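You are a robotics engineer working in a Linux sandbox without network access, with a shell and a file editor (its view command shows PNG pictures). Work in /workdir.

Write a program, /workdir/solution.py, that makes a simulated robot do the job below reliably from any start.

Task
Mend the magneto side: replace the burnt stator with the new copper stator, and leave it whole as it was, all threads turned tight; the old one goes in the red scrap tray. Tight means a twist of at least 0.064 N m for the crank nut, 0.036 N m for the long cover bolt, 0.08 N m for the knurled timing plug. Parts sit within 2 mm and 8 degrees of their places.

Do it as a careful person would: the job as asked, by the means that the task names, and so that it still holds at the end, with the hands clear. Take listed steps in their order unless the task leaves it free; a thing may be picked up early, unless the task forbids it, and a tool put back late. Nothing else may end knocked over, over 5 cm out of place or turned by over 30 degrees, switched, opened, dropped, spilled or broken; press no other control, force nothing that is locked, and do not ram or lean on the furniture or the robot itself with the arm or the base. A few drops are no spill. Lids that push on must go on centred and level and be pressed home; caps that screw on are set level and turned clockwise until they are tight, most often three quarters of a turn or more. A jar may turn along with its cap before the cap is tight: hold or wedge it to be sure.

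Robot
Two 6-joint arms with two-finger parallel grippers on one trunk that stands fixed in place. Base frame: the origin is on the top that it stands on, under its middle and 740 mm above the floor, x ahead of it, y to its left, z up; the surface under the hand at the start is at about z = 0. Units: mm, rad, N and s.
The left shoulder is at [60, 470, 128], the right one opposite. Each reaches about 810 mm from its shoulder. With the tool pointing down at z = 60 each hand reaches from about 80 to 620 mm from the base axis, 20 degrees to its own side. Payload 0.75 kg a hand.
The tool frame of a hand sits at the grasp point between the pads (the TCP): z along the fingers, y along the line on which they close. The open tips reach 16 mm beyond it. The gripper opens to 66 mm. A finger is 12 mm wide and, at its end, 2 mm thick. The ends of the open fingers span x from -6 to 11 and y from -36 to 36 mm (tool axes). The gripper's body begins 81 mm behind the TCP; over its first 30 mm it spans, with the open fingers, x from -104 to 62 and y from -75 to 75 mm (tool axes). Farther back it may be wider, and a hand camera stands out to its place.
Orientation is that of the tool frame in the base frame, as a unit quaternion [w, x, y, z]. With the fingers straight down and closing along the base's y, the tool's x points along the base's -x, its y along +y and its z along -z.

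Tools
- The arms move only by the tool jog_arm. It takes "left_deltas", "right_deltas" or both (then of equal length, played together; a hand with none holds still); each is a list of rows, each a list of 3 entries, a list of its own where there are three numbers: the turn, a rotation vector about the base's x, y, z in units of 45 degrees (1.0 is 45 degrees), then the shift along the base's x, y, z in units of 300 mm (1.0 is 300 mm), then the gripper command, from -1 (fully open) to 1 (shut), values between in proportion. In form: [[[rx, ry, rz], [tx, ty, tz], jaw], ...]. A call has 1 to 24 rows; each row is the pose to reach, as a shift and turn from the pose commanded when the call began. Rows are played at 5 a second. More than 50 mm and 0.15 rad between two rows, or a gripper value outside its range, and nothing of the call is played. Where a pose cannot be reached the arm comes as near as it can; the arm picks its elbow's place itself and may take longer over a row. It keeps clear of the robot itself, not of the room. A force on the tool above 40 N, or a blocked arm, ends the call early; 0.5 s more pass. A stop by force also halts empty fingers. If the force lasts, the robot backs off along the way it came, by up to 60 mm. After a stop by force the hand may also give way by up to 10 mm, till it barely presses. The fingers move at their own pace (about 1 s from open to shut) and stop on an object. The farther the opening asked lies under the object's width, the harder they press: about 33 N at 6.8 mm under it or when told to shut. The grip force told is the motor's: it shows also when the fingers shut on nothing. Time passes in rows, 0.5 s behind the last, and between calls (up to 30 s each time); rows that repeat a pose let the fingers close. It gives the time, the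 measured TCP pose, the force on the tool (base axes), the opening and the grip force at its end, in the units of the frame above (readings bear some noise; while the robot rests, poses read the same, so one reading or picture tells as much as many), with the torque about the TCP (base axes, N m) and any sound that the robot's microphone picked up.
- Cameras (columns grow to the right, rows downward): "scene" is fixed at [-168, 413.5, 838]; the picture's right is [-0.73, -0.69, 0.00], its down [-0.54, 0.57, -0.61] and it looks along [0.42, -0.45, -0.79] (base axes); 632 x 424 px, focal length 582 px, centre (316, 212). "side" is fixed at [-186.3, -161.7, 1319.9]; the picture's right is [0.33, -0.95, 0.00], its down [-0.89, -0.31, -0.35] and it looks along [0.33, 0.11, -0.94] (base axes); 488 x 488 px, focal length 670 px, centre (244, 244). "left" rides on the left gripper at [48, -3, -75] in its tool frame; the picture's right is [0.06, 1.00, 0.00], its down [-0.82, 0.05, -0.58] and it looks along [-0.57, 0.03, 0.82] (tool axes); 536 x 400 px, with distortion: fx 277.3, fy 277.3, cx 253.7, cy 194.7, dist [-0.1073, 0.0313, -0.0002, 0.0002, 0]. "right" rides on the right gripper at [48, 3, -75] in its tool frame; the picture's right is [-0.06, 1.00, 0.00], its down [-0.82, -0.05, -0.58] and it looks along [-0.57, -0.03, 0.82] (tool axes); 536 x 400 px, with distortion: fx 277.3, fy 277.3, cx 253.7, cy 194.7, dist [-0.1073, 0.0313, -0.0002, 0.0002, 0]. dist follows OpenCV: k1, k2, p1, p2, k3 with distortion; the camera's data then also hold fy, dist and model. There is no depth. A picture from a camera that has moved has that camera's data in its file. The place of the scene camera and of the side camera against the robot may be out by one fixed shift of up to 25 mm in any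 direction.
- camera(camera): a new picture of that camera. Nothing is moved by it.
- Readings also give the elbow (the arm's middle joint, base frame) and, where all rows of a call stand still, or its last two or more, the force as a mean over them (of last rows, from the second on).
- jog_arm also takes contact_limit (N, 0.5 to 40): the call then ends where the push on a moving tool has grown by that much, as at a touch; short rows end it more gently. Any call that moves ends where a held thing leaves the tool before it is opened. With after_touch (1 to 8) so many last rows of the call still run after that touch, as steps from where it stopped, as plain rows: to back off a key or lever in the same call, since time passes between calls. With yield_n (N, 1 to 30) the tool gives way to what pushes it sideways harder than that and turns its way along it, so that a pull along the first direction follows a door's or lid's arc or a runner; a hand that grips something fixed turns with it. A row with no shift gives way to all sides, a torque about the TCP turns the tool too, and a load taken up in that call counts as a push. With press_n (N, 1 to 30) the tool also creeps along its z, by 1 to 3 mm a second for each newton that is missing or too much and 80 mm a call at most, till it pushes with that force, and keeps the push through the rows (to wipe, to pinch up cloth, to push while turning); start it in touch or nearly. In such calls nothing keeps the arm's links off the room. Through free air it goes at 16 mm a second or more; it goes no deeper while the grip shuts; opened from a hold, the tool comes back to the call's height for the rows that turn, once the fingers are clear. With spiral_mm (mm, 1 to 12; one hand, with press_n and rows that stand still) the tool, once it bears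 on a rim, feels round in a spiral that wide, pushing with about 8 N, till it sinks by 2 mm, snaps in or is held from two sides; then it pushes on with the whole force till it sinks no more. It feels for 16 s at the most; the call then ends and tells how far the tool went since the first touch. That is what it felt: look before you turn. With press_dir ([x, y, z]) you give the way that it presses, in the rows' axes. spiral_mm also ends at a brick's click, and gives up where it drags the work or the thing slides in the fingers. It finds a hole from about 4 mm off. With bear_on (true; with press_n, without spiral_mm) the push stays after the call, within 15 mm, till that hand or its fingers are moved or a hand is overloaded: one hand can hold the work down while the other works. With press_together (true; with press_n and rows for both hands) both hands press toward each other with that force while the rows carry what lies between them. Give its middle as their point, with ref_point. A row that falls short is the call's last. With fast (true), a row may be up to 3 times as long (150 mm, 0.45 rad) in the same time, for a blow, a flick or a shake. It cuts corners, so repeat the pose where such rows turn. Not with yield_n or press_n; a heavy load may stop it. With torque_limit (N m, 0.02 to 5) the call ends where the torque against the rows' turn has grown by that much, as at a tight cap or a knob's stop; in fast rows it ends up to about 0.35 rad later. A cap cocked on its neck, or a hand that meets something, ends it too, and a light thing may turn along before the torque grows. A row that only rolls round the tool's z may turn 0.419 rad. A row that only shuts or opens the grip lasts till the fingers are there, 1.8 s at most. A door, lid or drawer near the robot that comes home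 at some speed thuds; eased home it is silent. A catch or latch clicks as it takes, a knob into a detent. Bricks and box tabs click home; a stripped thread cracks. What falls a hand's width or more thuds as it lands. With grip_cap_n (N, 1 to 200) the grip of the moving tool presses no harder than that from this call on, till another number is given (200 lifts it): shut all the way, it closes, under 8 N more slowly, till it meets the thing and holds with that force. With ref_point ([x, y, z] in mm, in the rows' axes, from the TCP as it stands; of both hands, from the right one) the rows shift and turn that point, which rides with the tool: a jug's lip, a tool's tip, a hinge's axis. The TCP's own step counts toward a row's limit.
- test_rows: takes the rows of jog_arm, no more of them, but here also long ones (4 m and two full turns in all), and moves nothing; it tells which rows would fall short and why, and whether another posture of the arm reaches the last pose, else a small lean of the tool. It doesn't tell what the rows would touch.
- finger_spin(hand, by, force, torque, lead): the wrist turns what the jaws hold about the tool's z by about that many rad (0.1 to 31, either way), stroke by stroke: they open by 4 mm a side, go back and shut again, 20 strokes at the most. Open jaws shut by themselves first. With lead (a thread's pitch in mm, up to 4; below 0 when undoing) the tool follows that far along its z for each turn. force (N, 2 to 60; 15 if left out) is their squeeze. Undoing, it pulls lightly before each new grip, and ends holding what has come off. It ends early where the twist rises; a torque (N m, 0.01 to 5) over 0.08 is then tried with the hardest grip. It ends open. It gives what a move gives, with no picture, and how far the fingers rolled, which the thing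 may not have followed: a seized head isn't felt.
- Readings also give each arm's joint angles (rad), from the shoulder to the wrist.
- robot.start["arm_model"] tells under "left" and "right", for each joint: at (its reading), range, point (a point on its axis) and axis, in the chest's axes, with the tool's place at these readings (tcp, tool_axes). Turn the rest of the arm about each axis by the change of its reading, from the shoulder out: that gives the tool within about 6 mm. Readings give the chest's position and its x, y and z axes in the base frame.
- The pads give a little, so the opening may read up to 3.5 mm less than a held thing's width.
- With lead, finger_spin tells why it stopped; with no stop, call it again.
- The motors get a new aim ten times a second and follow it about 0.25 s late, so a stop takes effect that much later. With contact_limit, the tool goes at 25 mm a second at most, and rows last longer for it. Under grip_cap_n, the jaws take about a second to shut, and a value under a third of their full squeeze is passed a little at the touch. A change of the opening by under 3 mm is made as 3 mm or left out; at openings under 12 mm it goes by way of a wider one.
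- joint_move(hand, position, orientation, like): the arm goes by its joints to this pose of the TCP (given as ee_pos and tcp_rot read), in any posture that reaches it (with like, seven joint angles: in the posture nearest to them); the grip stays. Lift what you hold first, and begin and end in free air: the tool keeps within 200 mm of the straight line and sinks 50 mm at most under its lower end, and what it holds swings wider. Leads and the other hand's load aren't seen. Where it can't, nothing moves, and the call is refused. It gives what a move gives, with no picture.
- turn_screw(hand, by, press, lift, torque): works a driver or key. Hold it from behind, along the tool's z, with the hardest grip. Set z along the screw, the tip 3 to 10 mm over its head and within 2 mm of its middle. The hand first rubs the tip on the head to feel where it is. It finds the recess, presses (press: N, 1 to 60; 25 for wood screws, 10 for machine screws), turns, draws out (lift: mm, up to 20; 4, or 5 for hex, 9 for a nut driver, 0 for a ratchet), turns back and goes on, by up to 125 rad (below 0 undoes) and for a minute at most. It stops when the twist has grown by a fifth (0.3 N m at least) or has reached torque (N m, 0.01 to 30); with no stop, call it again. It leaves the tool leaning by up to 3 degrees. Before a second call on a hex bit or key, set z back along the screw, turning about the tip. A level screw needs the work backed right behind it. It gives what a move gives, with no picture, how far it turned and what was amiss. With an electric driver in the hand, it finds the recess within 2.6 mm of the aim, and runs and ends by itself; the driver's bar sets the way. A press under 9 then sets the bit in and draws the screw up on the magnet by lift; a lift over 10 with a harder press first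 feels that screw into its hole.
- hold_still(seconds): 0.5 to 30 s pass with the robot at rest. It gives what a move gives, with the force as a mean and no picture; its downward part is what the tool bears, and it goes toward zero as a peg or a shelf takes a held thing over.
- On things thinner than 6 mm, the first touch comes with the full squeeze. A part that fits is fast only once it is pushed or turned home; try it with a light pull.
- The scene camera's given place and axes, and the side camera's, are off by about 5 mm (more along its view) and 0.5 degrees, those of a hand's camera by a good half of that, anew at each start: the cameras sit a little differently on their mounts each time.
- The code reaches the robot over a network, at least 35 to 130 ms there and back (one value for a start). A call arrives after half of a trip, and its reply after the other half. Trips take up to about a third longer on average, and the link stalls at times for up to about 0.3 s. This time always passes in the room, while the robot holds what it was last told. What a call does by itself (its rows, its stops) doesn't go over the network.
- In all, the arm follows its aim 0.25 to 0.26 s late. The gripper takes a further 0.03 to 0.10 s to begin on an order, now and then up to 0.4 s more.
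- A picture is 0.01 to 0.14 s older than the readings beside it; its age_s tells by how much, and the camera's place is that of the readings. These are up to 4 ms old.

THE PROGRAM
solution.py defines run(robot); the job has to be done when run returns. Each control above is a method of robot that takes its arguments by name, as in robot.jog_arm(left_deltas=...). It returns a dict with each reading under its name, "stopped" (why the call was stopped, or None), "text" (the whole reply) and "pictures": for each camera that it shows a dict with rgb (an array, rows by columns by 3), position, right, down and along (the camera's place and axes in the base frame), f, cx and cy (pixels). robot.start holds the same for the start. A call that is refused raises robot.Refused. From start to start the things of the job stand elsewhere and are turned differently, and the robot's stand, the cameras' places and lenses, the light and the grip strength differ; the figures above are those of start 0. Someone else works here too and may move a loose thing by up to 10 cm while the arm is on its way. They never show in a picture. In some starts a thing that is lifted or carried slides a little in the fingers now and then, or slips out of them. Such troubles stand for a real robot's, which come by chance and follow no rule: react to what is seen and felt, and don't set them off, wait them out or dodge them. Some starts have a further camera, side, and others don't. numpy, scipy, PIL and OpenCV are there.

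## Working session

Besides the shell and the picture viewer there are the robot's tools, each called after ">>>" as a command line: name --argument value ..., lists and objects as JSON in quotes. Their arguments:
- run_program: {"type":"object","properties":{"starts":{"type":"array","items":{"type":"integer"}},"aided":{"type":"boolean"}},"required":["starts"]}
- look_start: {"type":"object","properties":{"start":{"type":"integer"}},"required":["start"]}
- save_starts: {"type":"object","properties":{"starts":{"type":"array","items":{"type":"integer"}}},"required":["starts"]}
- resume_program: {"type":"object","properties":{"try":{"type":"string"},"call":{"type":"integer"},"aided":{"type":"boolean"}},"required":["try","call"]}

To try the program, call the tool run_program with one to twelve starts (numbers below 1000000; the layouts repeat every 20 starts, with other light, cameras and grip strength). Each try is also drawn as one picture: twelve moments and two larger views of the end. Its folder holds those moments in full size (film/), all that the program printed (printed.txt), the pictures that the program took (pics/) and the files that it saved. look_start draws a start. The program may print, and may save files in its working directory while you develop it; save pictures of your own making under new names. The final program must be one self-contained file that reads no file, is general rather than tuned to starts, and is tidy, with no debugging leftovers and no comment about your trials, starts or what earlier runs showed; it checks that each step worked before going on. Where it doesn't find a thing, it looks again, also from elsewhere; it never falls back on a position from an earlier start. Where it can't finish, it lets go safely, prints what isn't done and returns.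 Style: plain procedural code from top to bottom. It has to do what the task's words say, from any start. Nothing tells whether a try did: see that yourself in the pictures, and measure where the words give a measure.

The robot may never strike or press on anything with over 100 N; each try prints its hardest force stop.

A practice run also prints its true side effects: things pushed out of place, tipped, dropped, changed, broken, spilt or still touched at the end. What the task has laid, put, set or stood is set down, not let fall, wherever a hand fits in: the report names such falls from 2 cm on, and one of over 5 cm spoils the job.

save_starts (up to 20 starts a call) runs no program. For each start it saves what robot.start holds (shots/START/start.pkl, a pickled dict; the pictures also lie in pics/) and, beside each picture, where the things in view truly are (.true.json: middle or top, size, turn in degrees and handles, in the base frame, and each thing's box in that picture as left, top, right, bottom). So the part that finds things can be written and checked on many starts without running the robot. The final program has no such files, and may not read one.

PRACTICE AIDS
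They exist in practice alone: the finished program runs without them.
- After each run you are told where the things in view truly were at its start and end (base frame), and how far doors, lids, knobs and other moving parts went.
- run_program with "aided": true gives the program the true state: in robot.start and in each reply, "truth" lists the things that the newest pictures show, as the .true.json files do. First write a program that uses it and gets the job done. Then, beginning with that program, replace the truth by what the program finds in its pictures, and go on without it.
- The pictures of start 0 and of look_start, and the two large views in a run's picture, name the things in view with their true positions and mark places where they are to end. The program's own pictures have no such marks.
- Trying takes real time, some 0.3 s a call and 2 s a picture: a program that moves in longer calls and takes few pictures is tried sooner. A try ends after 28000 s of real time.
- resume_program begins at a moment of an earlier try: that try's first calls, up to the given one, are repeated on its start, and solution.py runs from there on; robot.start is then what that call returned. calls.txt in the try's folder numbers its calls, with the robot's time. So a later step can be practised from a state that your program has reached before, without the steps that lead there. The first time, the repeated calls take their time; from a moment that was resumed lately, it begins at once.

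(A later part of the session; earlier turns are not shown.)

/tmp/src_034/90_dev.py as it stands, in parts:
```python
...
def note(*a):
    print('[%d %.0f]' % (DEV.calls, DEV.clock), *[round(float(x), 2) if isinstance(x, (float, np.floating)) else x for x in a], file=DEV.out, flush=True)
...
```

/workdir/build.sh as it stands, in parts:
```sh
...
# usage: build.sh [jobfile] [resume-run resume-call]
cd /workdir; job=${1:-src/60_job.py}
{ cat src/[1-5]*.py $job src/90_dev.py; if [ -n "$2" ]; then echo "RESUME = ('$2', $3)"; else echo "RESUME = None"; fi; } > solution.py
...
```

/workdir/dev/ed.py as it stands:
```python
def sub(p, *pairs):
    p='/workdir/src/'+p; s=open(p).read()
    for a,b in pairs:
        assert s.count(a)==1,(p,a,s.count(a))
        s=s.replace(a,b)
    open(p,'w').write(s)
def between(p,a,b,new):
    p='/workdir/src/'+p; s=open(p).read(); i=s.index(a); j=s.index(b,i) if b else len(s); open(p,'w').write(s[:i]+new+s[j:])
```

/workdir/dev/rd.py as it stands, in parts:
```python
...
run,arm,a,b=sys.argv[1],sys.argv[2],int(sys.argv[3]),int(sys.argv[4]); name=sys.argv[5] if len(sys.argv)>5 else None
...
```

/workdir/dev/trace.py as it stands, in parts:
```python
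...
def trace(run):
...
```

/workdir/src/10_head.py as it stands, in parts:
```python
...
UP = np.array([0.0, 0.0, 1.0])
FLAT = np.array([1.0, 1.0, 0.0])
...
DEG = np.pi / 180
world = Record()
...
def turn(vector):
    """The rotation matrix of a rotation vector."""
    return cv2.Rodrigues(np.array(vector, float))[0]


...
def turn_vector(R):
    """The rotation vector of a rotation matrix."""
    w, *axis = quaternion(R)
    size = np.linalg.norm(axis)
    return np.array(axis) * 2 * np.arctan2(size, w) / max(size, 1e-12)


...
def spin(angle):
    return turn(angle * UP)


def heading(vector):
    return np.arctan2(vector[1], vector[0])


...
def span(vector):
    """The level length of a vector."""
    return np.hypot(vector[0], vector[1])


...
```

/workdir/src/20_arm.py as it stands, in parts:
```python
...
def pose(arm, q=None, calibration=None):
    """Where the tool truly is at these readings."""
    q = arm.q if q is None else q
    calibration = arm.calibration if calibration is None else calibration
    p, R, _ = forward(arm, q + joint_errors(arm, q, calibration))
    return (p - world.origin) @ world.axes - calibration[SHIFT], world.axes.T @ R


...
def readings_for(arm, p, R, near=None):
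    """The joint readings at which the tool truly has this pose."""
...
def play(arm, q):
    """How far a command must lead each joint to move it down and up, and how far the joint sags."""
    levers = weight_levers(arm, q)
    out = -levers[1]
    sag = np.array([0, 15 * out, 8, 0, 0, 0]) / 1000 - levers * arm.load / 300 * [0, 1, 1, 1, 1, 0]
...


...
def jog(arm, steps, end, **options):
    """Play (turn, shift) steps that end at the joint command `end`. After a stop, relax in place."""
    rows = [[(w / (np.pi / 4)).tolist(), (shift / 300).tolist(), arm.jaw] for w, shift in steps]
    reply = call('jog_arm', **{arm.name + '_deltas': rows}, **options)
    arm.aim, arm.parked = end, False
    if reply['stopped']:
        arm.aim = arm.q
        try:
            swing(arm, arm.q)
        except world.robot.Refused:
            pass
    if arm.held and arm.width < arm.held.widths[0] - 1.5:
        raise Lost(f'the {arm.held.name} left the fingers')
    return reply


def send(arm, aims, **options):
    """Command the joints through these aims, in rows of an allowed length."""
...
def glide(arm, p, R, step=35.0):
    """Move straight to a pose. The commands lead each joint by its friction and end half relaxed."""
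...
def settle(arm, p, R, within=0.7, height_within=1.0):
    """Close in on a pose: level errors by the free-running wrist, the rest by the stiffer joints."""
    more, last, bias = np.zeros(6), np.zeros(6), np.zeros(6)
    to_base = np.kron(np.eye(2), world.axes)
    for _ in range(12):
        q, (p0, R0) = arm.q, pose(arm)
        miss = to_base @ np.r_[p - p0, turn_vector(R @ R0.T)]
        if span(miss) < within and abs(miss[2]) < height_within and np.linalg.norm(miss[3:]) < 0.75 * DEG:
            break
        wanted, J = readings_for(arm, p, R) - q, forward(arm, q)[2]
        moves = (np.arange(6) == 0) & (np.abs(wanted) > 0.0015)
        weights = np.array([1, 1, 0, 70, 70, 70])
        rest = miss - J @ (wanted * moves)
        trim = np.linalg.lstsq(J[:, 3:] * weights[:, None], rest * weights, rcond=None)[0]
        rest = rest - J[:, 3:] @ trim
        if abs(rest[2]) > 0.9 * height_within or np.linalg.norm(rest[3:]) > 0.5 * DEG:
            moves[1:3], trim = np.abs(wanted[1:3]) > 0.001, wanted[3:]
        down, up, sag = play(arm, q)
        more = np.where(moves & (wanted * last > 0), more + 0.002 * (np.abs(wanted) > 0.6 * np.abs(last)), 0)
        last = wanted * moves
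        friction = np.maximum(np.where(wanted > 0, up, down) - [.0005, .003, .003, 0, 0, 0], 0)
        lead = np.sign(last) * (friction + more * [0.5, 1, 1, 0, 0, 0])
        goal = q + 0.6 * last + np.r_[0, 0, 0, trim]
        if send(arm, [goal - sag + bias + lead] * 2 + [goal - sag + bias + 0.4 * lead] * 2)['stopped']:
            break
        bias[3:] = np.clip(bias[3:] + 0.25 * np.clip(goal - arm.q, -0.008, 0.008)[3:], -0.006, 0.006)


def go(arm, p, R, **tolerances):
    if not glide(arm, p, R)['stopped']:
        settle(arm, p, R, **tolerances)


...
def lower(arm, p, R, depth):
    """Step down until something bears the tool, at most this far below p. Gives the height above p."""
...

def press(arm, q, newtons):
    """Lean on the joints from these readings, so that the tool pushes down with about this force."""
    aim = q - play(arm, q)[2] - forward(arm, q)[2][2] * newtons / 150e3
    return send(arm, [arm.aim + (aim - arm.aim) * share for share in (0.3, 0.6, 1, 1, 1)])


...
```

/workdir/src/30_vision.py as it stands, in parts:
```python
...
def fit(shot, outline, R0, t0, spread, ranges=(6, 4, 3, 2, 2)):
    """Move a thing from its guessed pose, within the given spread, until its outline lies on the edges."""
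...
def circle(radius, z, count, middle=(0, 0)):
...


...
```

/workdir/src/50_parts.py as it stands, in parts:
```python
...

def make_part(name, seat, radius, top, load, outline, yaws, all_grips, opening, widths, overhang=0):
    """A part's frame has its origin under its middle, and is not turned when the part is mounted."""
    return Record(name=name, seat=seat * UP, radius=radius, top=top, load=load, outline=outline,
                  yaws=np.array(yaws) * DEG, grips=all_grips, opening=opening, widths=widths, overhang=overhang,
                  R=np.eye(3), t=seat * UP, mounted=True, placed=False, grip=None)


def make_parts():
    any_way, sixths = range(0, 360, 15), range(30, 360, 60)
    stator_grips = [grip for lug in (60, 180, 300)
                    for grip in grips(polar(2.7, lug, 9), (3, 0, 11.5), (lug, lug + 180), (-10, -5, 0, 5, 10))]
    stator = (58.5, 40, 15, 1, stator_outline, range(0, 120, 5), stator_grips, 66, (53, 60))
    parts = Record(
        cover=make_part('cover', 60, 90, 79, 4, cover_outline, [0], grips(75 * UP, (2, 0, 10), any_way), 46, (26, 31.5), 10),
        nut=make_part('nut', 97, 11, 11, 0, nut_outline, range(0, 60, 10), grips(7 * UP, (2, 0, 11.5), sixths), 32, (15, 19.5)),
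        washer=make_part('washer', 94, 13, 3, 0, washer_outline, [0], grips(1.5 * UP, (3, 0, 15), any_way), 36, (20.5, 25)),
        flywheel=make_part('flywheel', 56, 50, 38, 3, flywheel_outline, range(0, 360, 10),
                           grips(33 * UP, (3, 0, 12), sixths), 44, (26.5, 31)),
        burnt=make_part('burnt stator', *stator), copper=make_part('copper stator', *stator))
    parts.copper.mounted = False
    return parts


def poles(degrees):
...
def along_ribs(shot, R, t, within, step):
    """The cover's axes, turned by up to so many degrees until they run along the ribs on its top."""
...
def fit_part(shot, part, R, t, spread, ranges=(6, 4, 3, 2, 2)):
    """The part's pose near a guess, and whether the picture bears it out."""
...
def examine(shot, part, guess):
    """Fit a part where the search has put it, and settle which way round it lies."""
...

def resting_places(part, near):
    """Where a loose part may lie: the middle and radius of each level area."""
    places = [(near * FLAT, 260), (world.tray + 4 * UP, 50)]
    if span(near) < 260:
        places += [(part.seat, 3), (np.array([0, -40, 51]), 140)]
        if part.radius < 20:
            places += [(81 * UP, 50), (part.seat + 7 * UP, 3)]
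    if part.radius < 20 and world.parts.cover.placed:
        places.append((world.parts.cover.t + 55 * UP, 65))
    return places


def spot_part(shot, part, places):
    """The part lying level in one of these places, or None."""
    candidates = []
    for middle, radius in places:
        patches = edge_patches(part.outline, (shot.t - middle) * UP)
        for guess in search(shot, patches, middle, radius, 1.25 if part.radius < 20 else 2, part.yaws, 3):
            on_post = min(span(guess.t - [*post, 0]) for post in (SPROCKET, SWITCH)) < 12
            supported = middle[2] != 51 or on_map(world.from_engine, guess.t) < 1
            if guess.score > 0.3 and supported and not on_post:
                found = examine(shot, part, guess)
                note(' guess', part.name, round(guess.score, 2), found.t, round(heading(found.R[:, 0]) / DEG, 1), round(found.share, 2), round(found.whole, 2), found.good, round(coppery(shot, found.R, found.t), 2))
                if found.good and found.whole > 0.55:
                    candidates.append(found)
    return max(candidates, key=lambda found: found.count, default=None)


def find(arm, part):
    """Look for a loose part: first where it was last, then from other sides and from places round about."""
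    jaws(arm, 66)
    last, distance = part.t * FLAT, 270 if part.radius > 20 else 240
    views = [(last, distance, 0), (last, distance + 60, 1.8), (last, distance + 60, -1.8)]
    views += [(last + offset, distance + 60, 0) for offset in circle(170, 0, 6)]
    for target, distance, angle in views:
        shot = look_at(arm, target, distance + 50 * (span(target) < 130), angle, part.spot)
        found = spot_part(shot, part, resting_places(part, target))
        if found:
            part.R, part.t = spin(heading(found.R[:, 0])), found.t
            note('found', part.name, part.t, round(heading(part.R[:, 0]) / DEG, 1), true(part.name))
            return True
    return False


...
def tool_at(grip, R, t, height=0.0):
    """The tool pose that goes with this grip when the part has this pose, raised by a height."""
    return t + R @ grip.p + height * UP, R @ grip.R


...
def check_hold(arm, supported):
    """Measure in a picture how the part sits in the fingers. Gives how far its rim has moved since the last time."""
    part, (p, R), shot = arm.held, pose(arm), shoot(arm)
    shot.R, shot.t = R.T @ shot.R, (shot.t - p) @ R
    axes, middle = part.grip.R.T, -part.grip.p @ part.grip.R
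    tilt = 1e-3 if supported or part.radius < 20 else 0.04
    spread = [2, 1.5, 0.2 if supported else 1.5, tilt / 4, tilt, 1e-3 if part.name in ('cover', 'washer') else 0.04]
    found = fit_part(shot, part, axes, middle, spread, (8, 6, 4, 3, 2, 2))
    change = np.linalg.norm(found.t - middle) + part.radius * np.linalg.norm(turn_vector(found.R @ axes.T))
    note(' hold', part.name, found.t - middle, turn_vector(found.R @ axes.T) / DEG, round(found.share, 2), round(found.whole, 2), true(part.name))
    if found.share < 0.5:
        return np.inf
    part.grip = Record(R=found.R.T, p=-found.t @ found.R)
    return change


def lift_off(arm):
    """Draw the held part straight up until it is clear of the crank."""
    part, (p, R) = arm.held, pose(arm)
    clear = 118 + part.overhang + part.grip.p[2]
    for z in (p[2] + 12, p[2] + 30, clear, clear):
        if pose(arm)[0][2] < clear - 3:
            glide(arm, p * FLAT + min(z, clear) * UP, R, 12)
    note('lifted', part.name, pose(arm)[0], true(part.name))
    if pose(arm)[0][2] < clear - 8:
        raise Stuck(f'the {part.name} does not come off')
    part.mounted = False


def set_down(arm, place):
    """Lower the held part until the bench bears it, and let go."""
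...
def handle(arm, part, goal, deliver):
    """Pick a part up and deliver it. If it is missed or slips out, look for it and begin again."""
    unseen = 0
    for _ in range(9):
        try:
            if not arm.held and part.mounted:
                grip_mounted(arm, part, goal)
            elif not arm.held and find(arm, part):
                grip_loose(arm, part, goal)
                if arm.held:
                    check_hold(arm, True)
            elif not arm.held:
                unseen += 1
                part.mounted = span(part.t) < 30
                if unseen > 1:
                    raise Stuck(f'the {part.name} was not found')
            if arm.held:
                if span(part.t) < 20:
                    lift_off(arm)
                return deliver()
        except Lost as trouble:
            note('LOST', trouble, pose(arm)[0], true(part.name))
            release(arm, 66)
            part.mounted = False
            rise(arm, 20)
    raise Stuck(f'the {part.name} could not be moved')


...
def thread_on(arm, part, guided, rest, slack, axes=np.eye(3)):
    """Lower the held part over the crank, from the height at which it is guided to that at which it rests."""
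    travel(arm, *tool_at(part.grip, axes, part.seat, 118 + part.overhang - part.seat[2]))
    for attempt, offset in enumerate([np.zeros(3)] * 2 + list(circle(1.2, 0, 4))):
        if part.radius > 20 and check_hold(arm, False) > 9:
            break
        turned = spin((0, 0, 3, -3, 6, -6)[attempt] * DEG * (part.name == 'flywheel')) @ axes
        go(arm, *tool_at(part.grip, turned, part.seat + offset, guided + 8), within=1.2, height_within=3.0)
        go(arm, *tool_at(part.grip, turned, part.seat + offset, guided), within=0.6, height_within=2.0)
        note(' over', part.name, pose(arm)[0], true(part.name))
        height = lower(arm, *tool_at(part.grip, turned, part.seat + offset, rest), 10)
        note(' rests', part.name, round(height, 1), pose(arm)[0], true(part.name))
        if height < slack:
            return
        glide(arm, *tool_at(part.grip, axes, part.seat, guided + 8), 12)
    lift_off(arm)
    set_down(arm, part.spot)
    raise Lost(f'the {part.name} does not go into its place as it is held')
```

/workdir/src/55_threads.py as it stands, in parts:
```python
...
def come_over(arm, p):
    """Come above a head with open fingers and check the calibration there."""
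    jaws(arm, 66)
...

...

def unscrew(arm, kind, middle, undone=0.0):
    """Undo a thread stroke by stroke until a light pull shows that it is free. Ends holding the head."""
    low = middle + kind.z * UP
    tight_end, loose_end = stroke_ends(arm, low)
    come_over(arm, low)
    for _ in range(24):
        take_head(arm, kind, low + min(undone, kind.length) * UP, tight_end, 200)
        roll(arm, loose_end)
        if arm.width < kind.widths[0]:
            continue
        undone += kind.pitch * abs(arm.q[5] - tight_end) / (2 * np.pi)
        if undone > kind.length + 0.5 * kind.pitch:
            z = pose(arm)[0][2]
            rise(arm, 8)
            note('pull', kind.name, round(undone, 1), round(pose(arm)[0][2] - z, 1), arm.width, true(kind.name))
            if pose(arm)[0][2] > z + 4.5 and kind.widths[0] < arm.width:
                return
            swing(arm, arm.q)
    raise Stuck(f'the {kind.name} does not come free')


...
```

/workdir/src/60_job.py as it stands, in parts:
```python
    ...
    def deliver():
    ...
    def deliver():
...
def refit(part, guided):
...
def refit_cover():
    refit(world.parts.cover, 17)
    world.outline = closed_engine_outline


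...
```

```bash
cd /workdir; python - <<'E'
exec(open('dev/ed.py').read())
sub('55_threads.py',('def unscrew(arm, kind, middle, undone=0.0):','def unscrew(arm, kind, middle):'),
('''    come_over(arm, low)
    for _ in range(24):''','''    come_over(arm, low)
    undone = 0.0
    for _ in range(24):'''))
sub('20_arm.py',
('''    """Close in on a pose: level errors by the free-running wrist, the rest by the stiffer joints."""''',
 '''    """Close in on a pose, as far as may be by the free-running wrist. False if it is worth another go."""'''),
('''        if span(miss) < within and abs(miss[2]) < height_within and np.linalg.norm(miss[3:]) < 0.75 * DEG:
            break
''','''        if span(miss) < within and abs(miss[2]) < height_within and np.linalg.norm(miss[3:]) < 0.75 * DEG:
            return True
'''),
('''['stopped']:
            break
        bias[3:] = np.clip(bias[3:] + 0.25 * np.clip(goal - arm.q, -0.008, 0.008)[3:], -0.006, 0.006)
''','''['stopped']:
            return True
        bias[3:] = np.clip(bias[3:] + 0.25 * np.clip(goal - arm.q, -0.008, 0.008)[3:], -0.006, 0.006)
    return span(p - pose(arm)[0]) < 1.5 * within
'''),
('''    if not glide(arm, p, R)['stopped']:
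        settle(arm, p, R, **tolerances)
''','''    for _ in range(2):
        if glide(arm, p, R)['stopped'] or settle(arm, p, R, **tolerances):
            break
'''),
('''def press(arm, q, newtons):''','''def plunge(arm, p, R):
    """Go down to a pose in one brisk stroke. Gives the height above it at which the tool ends."""
    deep, end = (readings_for(arm, p - depth * UP, R) for depth in (7, 2))
    down, up, sag = play(arm, end)
    lead = np.where(end > arm.q, up, -down) * (np.abs(end - arm.q) > 0.001)
    send(arm, [deep + lead - sag, end + lead - sag, end + lead - sag, end + lead / 2 - sag])
    return pose(arm)[0][2] - p[2]


def press(arm, q, newtons):'''))
sub('50_parts.py',
('all_grips, opening, widths, overhang=0):','all_grips, opening, widths):'),
('widths=widths, overhang=overhang,\n','widths=widths, overhang=0, pace=12,\n'),
('46, (26, 31.5), 10),','46, (26, 31.5)),'),
('''    parts.copper.mounted = False
''','''    parts.copper.mounted = False
    # The loose bolts hang out below the cover, and leave the mouths of their threads only under a slow pull.
    parts.cover.overhang, parts.cover.pace = 10, 0.6
'''),
('''def resting_places(part, near):''','''def fit_askew(shot, part):
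    """Fit a large part that has come to rest askew just above its place on the engine."""
    top, spread = part.top * UP, [3, 3, 3, 0.05, 0.05, 0.05]
    leans, offsets = [np.zeros(3), *circle(5 * DEG, 0, 6)], [5 * UP, *circle(3.5, 5, 4)]
    best = max((fit(shot, part.outline, turn(lean), part.seat + offset + top - turn(lean) @ top, spread)
                for lean in leans for offset in offsets), key=lambda found: found.count)
    R = along_ribs(shot, turn(np.cross(UP, best.R[:, 2])), best.t, 12, 0.5) if part.name == 'cover' else best.R
    return fit_part(shot, part, R, best.t, spread)


def resting_places(part, near):'''),
('''    """The part lying level in one of these places, or None."""
    candidates = []
''','''    """The part lying in one of these places, or None."""
    candidates = []
    if part.radius > 20 and any(middle is part.seat for middle, _ in places):
        candidates.append(fit_askew(shot, part))
        note(' askew', part.name, candidates[0].t, turn_vector(candidates[0].R) / DEG, round(candidates[0].share, 2), round(candidates[0].whole, 2))
        candidates = [found for found in candidates if found.share > 0.75]
'''),
('''                found = examine(shot, part, guess)
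''','''                found = examine(shot, part, guess)
                candidates.append(found)
'''),
('''                if found.good and found.whole > 0.55:
                    candidates.append(found)
    return max(candidates, key=lambda found: found.count, default=None)
''','''    return max((found for found in candidates if found.good and found.whole > 0.55),
               key=lambda found: found.count, default=None)
'''),
('''            part.R, part.t = spin(heading(found.R[:, 0])), found.t
            note(''','''            part.R, part.t = found.R, found.t
            note('''),
('''        part.R, part.t = spin(heading(found.R[:, 0])), found.t
        if height > 15:''','''        part.R, part.t = found.R, found.t
        if height > 15:'''),
('''    if found.share < 0.5:
        return np.inf''','''    if found.share < (0.45 if 'stator' in part.name else 0.6):
        return np.inf'''),
('''    for z in (p[2] + 12, p[2] + 30, clear, clear):
        if pose(arm)[0][2] < clear - 3:
            glide(arm, p * FLAT + min(z, clear) * UP, R, 12)
''','''    for z in (p[2] + 16, p[2] + 30, clear, clear):
        height = pose(arm)[0][2]
        if height < clear - 3:
            glide(arm, p * FLAT + min(z, clear) * UP, R, part.pace if height < p[2] + 13 else 12)
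'''),
('''                if span(part.t) < 20:
                    lift_off(arm)
                return deliver()
''','''                if span(part.t) < 20:
                    lift_off(arm)
                if span(part.t) > 20 or span(goal[1]) > 20:
                    return deliver()
                set_down(arm, part.spot)
'''),
('''        if part.radius > 20 and check_hold(arm, False) > 9:
            break''','''        if part.radius > 20 and check_hold(arm, False) > (5 if part.name == 'cover' else 9):
            break'''),
('''        go(arm, *tool_at(part.grip, turned, part.seat + offset, guided), within=0.6, height_within=2.0)
''','''        go(arm, *tool_at(part.grip, turned, part.seat + offset, guided), within=0.6, height_within=2.5)
'''),
('''        height = lower(arm, *tool_at(part.grip, turned, part.seat + offset, rest), 10)
''','''        p, R = tool_at(part.grip, turned, part.seat + offset, rest)
        # The cover has to follow its bolts as they drop into their holes, or they rock it.
        height = plunge(arm, p, R) if part.name == 'cover' else lower(arm, p, R, 10)
'''),
('''part.seat, guided + 8), 12)''','''part.seat, guided + 8), part.pace)'''))
sub('60_job.py',('refit(world.parts.cover, 17)','refit(world.parts.cover, 15)'))
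E
./build.sh; python dev/rd.py 036_start117 right 310 322 washer; python dev/rd.py 036_start119 left 742 752; python dev/rd.py 036_start119 right 742 752;  grep -n "STOP" runs/036_start1{17,19,20}/log.txt | cut -c1-150
```

```text
310 jog_arm 20 549.5 [ 202.4 -244.7  136.8] F [4.4 9.  0.6] w 18.4 32.8  ([195, -40, 96], -90, 0)
311 jog_arm 5 551.1 [ 204.7 -276.2  137.1] F [2.2 4.9 1.3] w 18.4 32.9  ([195, -40, 96], -90, 0)
312 jog_arm 5 552.7 [ 203.  -276.1   32. ] F [-0.3 -1.8  1.7] w 18.4 32.9  ([195, -40, 96], -90, 0)
313 jog_arm 3 553.9 [ 203.4 -275.5   28.2] F [-3.2 -3.7  0.4] w 18.4 33.3  ([195, -40, 96], -90, 0)
314 jog_arm 3 555.1 [ 203.8 -275.    24.6] F [-0.1 -0.4  2.7] w 18.4 33.2  ([195, -40, 96], -90, 0)
315 jog_arm 3 556.2 [ 203.1 -275.4   21.3] F [-1.1 -2.5 -0.8] w 18.4 32.4  ([195, -40, 96], -90, 0)
316 jog_arm 3 557.4 [ 203.2 -275.    18. ] F [-1.4 -1.2  2.2] w 18.4 33.9  ([195, -40, 96], -90, 0)
317 jog_arm 3 558.6 [ 203.2 -274.9   17.5] F [-2.5 -4.3 17.5] w 18.4 33.0  ([195, -40, 96], -90, 0)
318 jog_arm 3 559.7 [ 203.4 -274.6   17.5] F [-0.1 -2.5 -0.9] w 18.4 32.9 stopped in row 3 (right hand): the force ([195, -40, 96], -90, 0)
319 joint_move 0 560.5 [ 203.7 -274.9   17.5] F [-1.1 -2.8  1.7] w 18.4 33.3  ([195, -40, 96], -90, 0)
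320 joint_move 0 561.3 [ 203.8 -275.1   17.5] F [1.3 0.3 0.6] w 18.4 32.7  ([195, -40, 96], -90, 0)
321 jog_arm 1 562.3 [ 204.2 -275.1   17.6] F [ 0.9 -0.8  1.1] w 32.5 0.0  ([195, -40, 96], -90, 0)
322 jog_arm 4 563.7 [ 206.  -273.9   47.1] F [ 2.9  4.1 -4. ] w 32.5 0.1  ([195, -40, 96], -90, 0)
742 jog_arm 0 1191.6 [293.9 472.7 318.5] F [-0.4 -0.4  0.2] w 66.0 0.0 
743 jog_arm 0 1193.0 [293.9 472.7 318.5] F [0.3 0.  0.1] w 66.0 0.1 
744 jog_arm 0 1194.3 [293.9 472.7 318.5] F [-0.4 -0.1 -0.5] w 66.0 0.1 
745 jog_arm 0 1195.7 [293.9 472.7 318.5] F [ 0.9 -0.4 -1.2] w 66.0 0.1 
746 jog_arm 0 1197.1 [293.9 472.7 318.5] F [0.2 0.3 0.6] w 66.0 0.1 
747 jog_arm 0 1198.3 [293.9 472.7 318.5] F [-0.7 -0.4 -0.8] w 66.0 0.1 
748 jog_arm 0 1200.3 [293.9 472.6 318.5] F [ 1.4 -0.3 -0.4] w 66.0 0.0 stopped in row 8 (right hand): the torqu
749 joint_move 0 1200.9 [293.9 472.7 318.5] F [-0.3  0.9  0.5] w 66.0 0.1 stopped (right hand): the force on the t
750 jog_arm 0 1202.5 [293.9 472.7 318.5] F [ 0.4 -0.1 -0.2] w 66.0 0.2 
751 jog_arm 0 1203.5 [293.9 472.7 318.5] F [ 0.3 -0.3 -0.3] w 66.0 0.0 
752 jog_arm 0 1205.3 [293.9 472.7 318.5] F [ 0.3  0.1 -0.2] w 66.0 0.0 
742 jog_arm 4 1191.6 [125.6 -28.8 136.7] F [ 0.3  1.  -2.1] w 20.1 0.2 
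743 jog_arm 4 1193.0 [125.4 -30.1 137. ] F [ 1.5  3.8 -0.2] w 20.1 0.0 
744 jog_arm 4 1194.3 [125.7 -28.7 136.6] F [ 2.4 10.2  2. ] w 20.1 0.1 
745 jog_arm 4 1195.7 [125.5 -29.6 136.7] F [ 0.   3.  -1.9] w 20.1 0.0 
746 jog_arm 4 1197.1 [126.  -31.7 135.3] F [-0.6 -7.9 -2.6] w 20.1 0.0 
747 jog_arm 1 1198.3 [127.  -31.2 135.3] F [-0.2  1.4  0.4] w 10.2 18.2 
748 jog_arm 10 1200.3 [119.8 -34.3 134.9] F [-1.5 -2.1  7.9] w 1.7 5.6 stopped in row 8 (right hand): the torqu
749 joint_move 0 1200.9 [119.7 -35.6 134.9] F [-0.9  9.6  4. ] w 0.0 25.4 stopped (right hand): the force on the t
750 jog_arm 4 1202.5 [119.6 -35.8 160. ] F [ 0.   4.3 -2.3] w 0.0 24.9 
751 jog_arm 1 1203.5 [119.6 -35.9 160.1] F [1.4 8.4 0.5] w 20.1 0.0 
752 jog_arm 6 1205.3 [120.5 -35.4 160.3] F [ 0.7  5.1 -2.6] w 20.1 0.1 
runs/036_start117/log.txt:37:[318 560] STOP stopped in row 3 (right hand): the force on the tool passed its limit at 43 N (the readings are from after
runs/036_start119/log.txt:129:[749 1201] STOP stopped (right hand): the force on the tool passed its limit at 40 N (the readings are from after the st
runs/036_start119/log.txt:130:[769 1230] STOP stopped in row 7 (right hand): the held thing left the tool; the commanded pose is now the measured one
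runs/036_start119/log.txt:138:[918 1494] STOP stopped (left hand): the held thing left the tool; the commanded pose is now the measured one
runs/036_start120/log.txt:33:[268 464] STOP stopped in row 6 (left hand): the force on the tool passed its limit at 40 N (the readings are from after 
runs/036_start120/log.txt:139:[864 1406] STOP stopped in row 11 (left hand): the held thing left the tool; the commanded pose is now the measured one
```

```bash
cd /workdir; cat > /tmp/w/s2.py <<'E'
import pickle,glob,collections,sys,numpy as np,os
sys.path.insert(0,'/workdir/dev'); from trace import trace
np.set_printoptions(precision=1,suppress=True,linewidth=200)
B=[np.array([80*np.cos(a),80*np.sin(a),0]) for a in np.radians([92,212,332])]
for run,arm,a,b in eval(sys.argv[1]):
    print(run)
    for x in trace(run):
        if a<=x['call']<=b:
            s=x[arm]; p=s['p']; bo=min(B,key=lambda q:np.hypot(*(q-p)[:2])); d=(bo-p); R=s['R']
            T=[o for o in x['truth'] if 'bolt' in o['name'] and np.hypot(*(np.array(o['centre'])-x['crank']-bo)[:2])<10]
            print(' ',x['call'],x['stack'][1:4],'bolt in tool xy',(d*[1,1,0]@R)[:2],'z %.1f'%p[2],'tilt',np.degrees(R[:2,2]),'q5 %.2f'%s['q'][5],'w',s['width'],np.array(s['force']),[(o['centre'][2],o['yaw']) for o in T],(x['stopped'] or '')[25:60])
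E
python /tmp/w/s2.py "[('036_start119','right',733,750),('036_start119','right',765,770),('036_start120','left',264,269),('036_start120','left',861,865),('036_start119','left',913,919)]" | cut -c1-220
```

```text
036_start119
  733 ['jaws', 'take_head', 'tighten'] bolt in tool xy [1.5 0.3] z 135.8 tilt [ 0.2 -0. ] q5 -0.97 w 10.2 [-0.6 -6.8  0.1] [(89.0, -136.0)] 
  734 ['roll', 'tighten'] bolt in tool xy [ 0.3 -0. ] z 135.4 tilt [ 0.2 -0.7] q5 2.69 w 10.2 [-0.2 -5.9 -0.1] [(88.0, 14.0)] 
  735 ['jaws', 'take_head', 'tighten'] bolt in tool xy [-0.2 -0.2] z 134.9 tilt [ 0.3 -0.4] q5 2.69 w 20.1 [1.1 6.3 2.4] [(88.0, 14.0)] 
  736 ['roll', 'take_head', 'tighten'] bolt in tool xy [3.6 0.7] z 135.7 tilt [0.2 0.2] q5 -1.00 w 20.1 [ 0.1  0.  -1. ] [(88.0, 14.0)] 
  737 ['send', 'settle', 'take_head'] bolt in tool xy [2.8 0.2] z 135.7 tilt [-0.  0.] q5 -0.98 w 20.1 [-0.8  2.6  1. ] [(88.0, 14.0)] 
  738 ['jaws', 'take_head', 'tighten'] bolt in tool xy [2.8 0.4] z 135.6 tilt [0.  0.1] q5 -0.98 w 8.9 [1.1 7.4 2.7] [(88.0, 18.0)] 
  739 ['roll', 'tighten'] bolt in tool xy [ 1.4 -0.1] z 135.3 tilt [ 0.1 -0.9] q5 2.69 w 8.9 [ -0.5 -11.7   0.6] [(88.0, 168.0)] 
  740 ['jaws', 'take_head', 'tighten'] bolt in tool xy [ 1.  -0.3] z 134.9 tilt [ 0.1 -0.7] q5 2.70 w 20.1 [1.1 6.8 2. ] [(88.0, 167.0)] 
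  741 ['roll', 'take_head', 'tighten'] bolt in tool xy [3.1 0.3] z 136.9 tilt [ 0. -0.] q5 -1.00 w 20.1 [0.  0.1 0. ] [(88.0, 167.0)] 
  742 ['send', 'settle', 'take_head'] bolt in tool xy [3.6 1. ] z 137.0 tilt [0.1 0.2] q5 -0.98 w 20.1 [ 0.3  1.  -2.1] [(88.0, 167.0)] 
  743 ['send', 'settle', 'take_head'] bolt in tool xy [3. 0.] z 137.2 tilt [ 0.  -0.1] q5 -0.97 w 20.1 [ 1.5  3.8 -0.2] [(88.0, 167.0)] 
  744 ['send', 'settle', 'take_head'] bolt in tool xy [3.7 1.2] z 136.9 tilt [0.1 0.4] q5 -0.97 w 20.1 [ 2.4 10.2  2. ] [(88.0, 167.0)] 
  745 ['send', 'settle', 'take_head'] bolt in tool xy [3.2 0.4] z 137.0 tilt [0.1 0.3] q5 -0.97 w 20.1 [ 0.   3.  -1.9] [(88.0, 167.0)] 
  746 ['send', 'settle', 'take_head'] bolt in tool xy [ 1.4 -0.6] z 135.6 tilt [-0.1 -0.2] q5 -0.97 w 20.1 [-0.6 -7.9 -2.6] [(88.0, 167.0)] 
  747 ['jaws', 'take_head', 'tighten'] bolt in tool xy [1.1 0.4] z 135.6 tilt [-0.  0.] q5 -0.97 w 10.2 [-0.2  1.4  0.4] [(88.0, 165.0)] 
  748 ['roll', 'tighten'] bolt in tool xy [-8.  -0.9] z 135.2 tilt [-0.4 -1.1] q5 1.07 w 1.7 [-1.5 -2.1  7.9] [(88.0, 95.0)] and): the torque grew by the amount
  749 ['jog', 'roll', 'tighten'] bolt in tool xy [-8.6  0.3] z 135.2 tilt [-0.5 -1.3] q5 1.06 w 0.0 [-0.9  9.6  4. ] [(88.0, 95.0)]  force on the tool passed its limit
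  750 ['send', 'glide', 'rise'] bolt in tool xy [-8.9  0.5] z 160.4 tilt [-0.5 -1.2] q5 1.06 w 0.0 [ 0.   4.3 -2.3] [(88.0, 95.0)] 
036_start119
  765 ['send', 'settle', 'take_head'] bolt in tool xy [ 1.  -2.3] z 132.9 tilt [-0.1 -0.5] q5 -0.97 w 20.1 [0.8 5.8 2. ] [(88.0, 95.0)] 
  766 ['send', 'settle', 'take_head'] bolt in tool xy [ 1.1 -2.4] z 132.9 tilt [-0.1 -0.5] q5 -0.97 w 20.1 [-0.1  0.4 -1.2] [(88.0, 95.0)] 
  767 ['send', 'settle', 'take_head'] bolt in tool xy [ 1.4 -2.5] z 132.9 tilt [-0.1 -0.5] q5 -0.97 w 20.1 [ 0.4  1.1 -0.5] [(88.0, 95.0)] 
  768 ['jaws', 'take_head', 'tighten'] bolt in tool xy [1.  0.3] z 132.9 tilt [0.2 0.2] q5 -0.97 w 9.9 [ 1.9 10.5  0.4] [(88.0, 95.0)] 
  769 ['roll', 'tighten'] bolt in tool xy [-9.5 -0.2] z 133.6 tilt [-0.6 -1.6] q5 0.96 w 0.0 [0.5 5.3 4.9] [(88.0, 94.0)] and): the held thing left the tool;
  770 ['jog', 'roll', 'tighten'] bolt in tool xy [-9.5 -0.2] z 133.6 tilt [-0.6 -1.6] q5 0.95 w 0.0 [0.1 0.2 1.8] [(88.0, 94.0)] 
036_start120
  264 ['jaws', 'take_head', 'unscrew'] bolt in tool xy [ 1.1 -0.3] z 139.9 tilt [-0.  0.] q5 2.70 w 20.0 [  5.7 -10.4   3.3] [(94.0, 153.0)] 
  265 ['roll', 'take_head', 'unscrew'] bolt in tool xy [1.4 0.2] z 142.6 tilt [-0.1  0.2] q5 -2.69 w 20.0 [-5.4 10.  -2.6] [(94.0, 153.0)] 
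  266 ['send', 'settle', 'take_head'] bolt in tool xy [2.1 0.3] z 142.7 tilt [-0.2  0.3] q5 -2.67 w 20.0 [-4.9  9.4 -2.6] [(94.0, 153.0)] 
  267 ['jaws', 'take_head', 'unscrew'] bolt in tool xy [1.5 0. ] z 142.7 tilt [-0.1  0.2] q5 -2.67 w 8.9 [ 3.4 -5.6  3.3] [(94.0, 144.0)] 
  268 ['roll', 'unscrew'] bolt in tool xy [1.3 0.2] z 144.1 tilt [-0.  -0.4] q5 -1.12 w 8.9 [ 5.6 -9.5  3.9] [(95.0, -127.0)] nd): the force on the tool passed i
  269 ['jog', 'roll', 'unscrew'] bolt in tool xy [1.3 0.2] z 143.7 tilt [-0.  -0.4] q5 -1.12 w 8.9 [ 0.9 -3.   1.5] [(94.0, -127.0)] 
036_start120
  861 ['roll', 'take_head', 'tighten'] bolt in tool xy [1.6 0.4] z 135.7 tilt [-0.1  0.1] q5 2.69 w 20.0 [ 0.7 -2.2 -0.3] [(88.0, 129.0)] 
  862 ['send', 'settle', 'take_head'] bolt in tool xy [1.7 0.3] z 135.8 tilt [-0.1  0.1] q5 2.73 w 20.0 [ 1.  -0.8  0.2] [(88.0, 129.0)] 
  863 ['jaws', 'take_head', 'tighten'] bolt in tool xy [1.7 0.3] z 135.8 tilt [-0.1  0.1] q5 2.73 w 9.2 [ 0.2 -0.5  0.5] [(88.0, 137.0)] 
  864 ['roll', 'tighten'] bolt in tool xy [-8.7  0.3] z 136.6 tilt [0.1 0.3] q5 -1.40 w 0.0 [-1.2  3.1 -0.4] [(88.0, 15.0)] and): the held thing left the tool;
  865 ['jog', 'roll', 'tighten'] bolt in tool xy [-8.7  0.3] z 136.6 tilt [0.1 0.3] q5 -1.40 w 0.0 [-0.7  3.7 -1.5] [(88.0, 15.0)] 
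036_start119
  913 ['send', 'settle', 'take_head'] bolt in tool xy [ 2.7 -1.2] z 134.1 tilt [-0.   0.1] q5 2.77 w 20.1 [ 0.7 -2.6  0.2] [(88.0, -166.0)] 
  914 ['send', 'settle', 'take_head'] bolt in tool xy [ 2.8 -1.1] z 134.2 tilt [-0.1  0.1] q5 2.76 w 20.1 [-2.7  5.3 -3.6] [(88.0, -166.0)] 
  915 ['send', 'settle', 'take_head'] bolt in tool xy [ 1.3 -0.5] z 136.4 tilt [ 0.  -0.1] q5 2.76 w 20.1 [ 0.  -1.1  1.4] [(88.0, -166.0)] 
  916 ['jaws', 'take_head', 'tighten'] bolt in tool xy [ 1.4 -0.2] z 136.3 tilt [ 0.1 -0. ] q5 2.77 w 8.9 [ 2.3 -5.5  3. ] [(88.0, -152.0)] 
  917 ['roll', 'tighten'] bolt in tool xy [-5.2 -0.4] z 135.9 tilt [-0.5  0.9] q5 0.00 w 7.9 [-1.4  5.5  3.1] [(88.0, 116.0)] nd): the torque grew by the amount 
  918 ['jog', 'roll', 'tighten'] bolt in tool xy [-8.4 -0.2] z 135.7 tilt [-0.9  1.7] q5 0.01 w 0.0 [-1.   3.4  0.7] [(88.0, 116.0)] held thing left the tool; the comma
  919 ['send', 'glide', 'rise'] bolt in tool xy [-11.1   0.2] z 159.4 tilt [-1.1  2.4] q5 0.00 w 0.0 [ 0.5 -2.1 -2.7] [(88.0, 116.0)] 
```

```bash
cd /workdir; cat > /tmp/w/s3.py <<'E'
import pickle,glob,collections,sys,numpy as np,os
sys.path.insert(0,'/workdir/dev'); from trace import trace
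free=[];last=[]
for r in sys.argv[1:]:
    T=trace(os.path.basename(r))
    for a,b,c in zip(T,T[1:],T[2:]):
        if 'lower' in b['stack']:
            arm=max(('left','right'),key=lambda n:-b[n]['p'][2]); dz=a[arm]['p'][2]-b[arm]['p'][2]; F=b[arm]['force'][2]
            if 'lower' in c['stack']: free.append((F,dz,b[arm]['p'][2]-c[arm]['p'][2]))
            else: last.append(F)
free=np.array(free); go=free[free[:,2]>1.0]; print(len(go),np.percentile(go[:,0],[0,5,50,95,99,100]).round(1)); print(np.sort(free[free[:,2]<=1][:,0])[-25:]); print(np.percentile(last,[0,5,25,50,75,95,100]).round(1))
E
python /tmp/w/s3.py runs/036_* runs/035_* | tail -4
```

```text
624 [-11.4  -7.1  -1.7   2.7   4.4  12.3]
[ 9.3  9.5  9.5  9.7  9.8 10.  10.  10.1 10.9 10.9 11.  11.8 11.8 11.9
 12.  12.8 12.9 13.2 13.2 13.5 14.3 14.9 15.  17.5 22.3]
[-4.2 -2.5  4.2 10.5 15.2 24.9 33.3]
```

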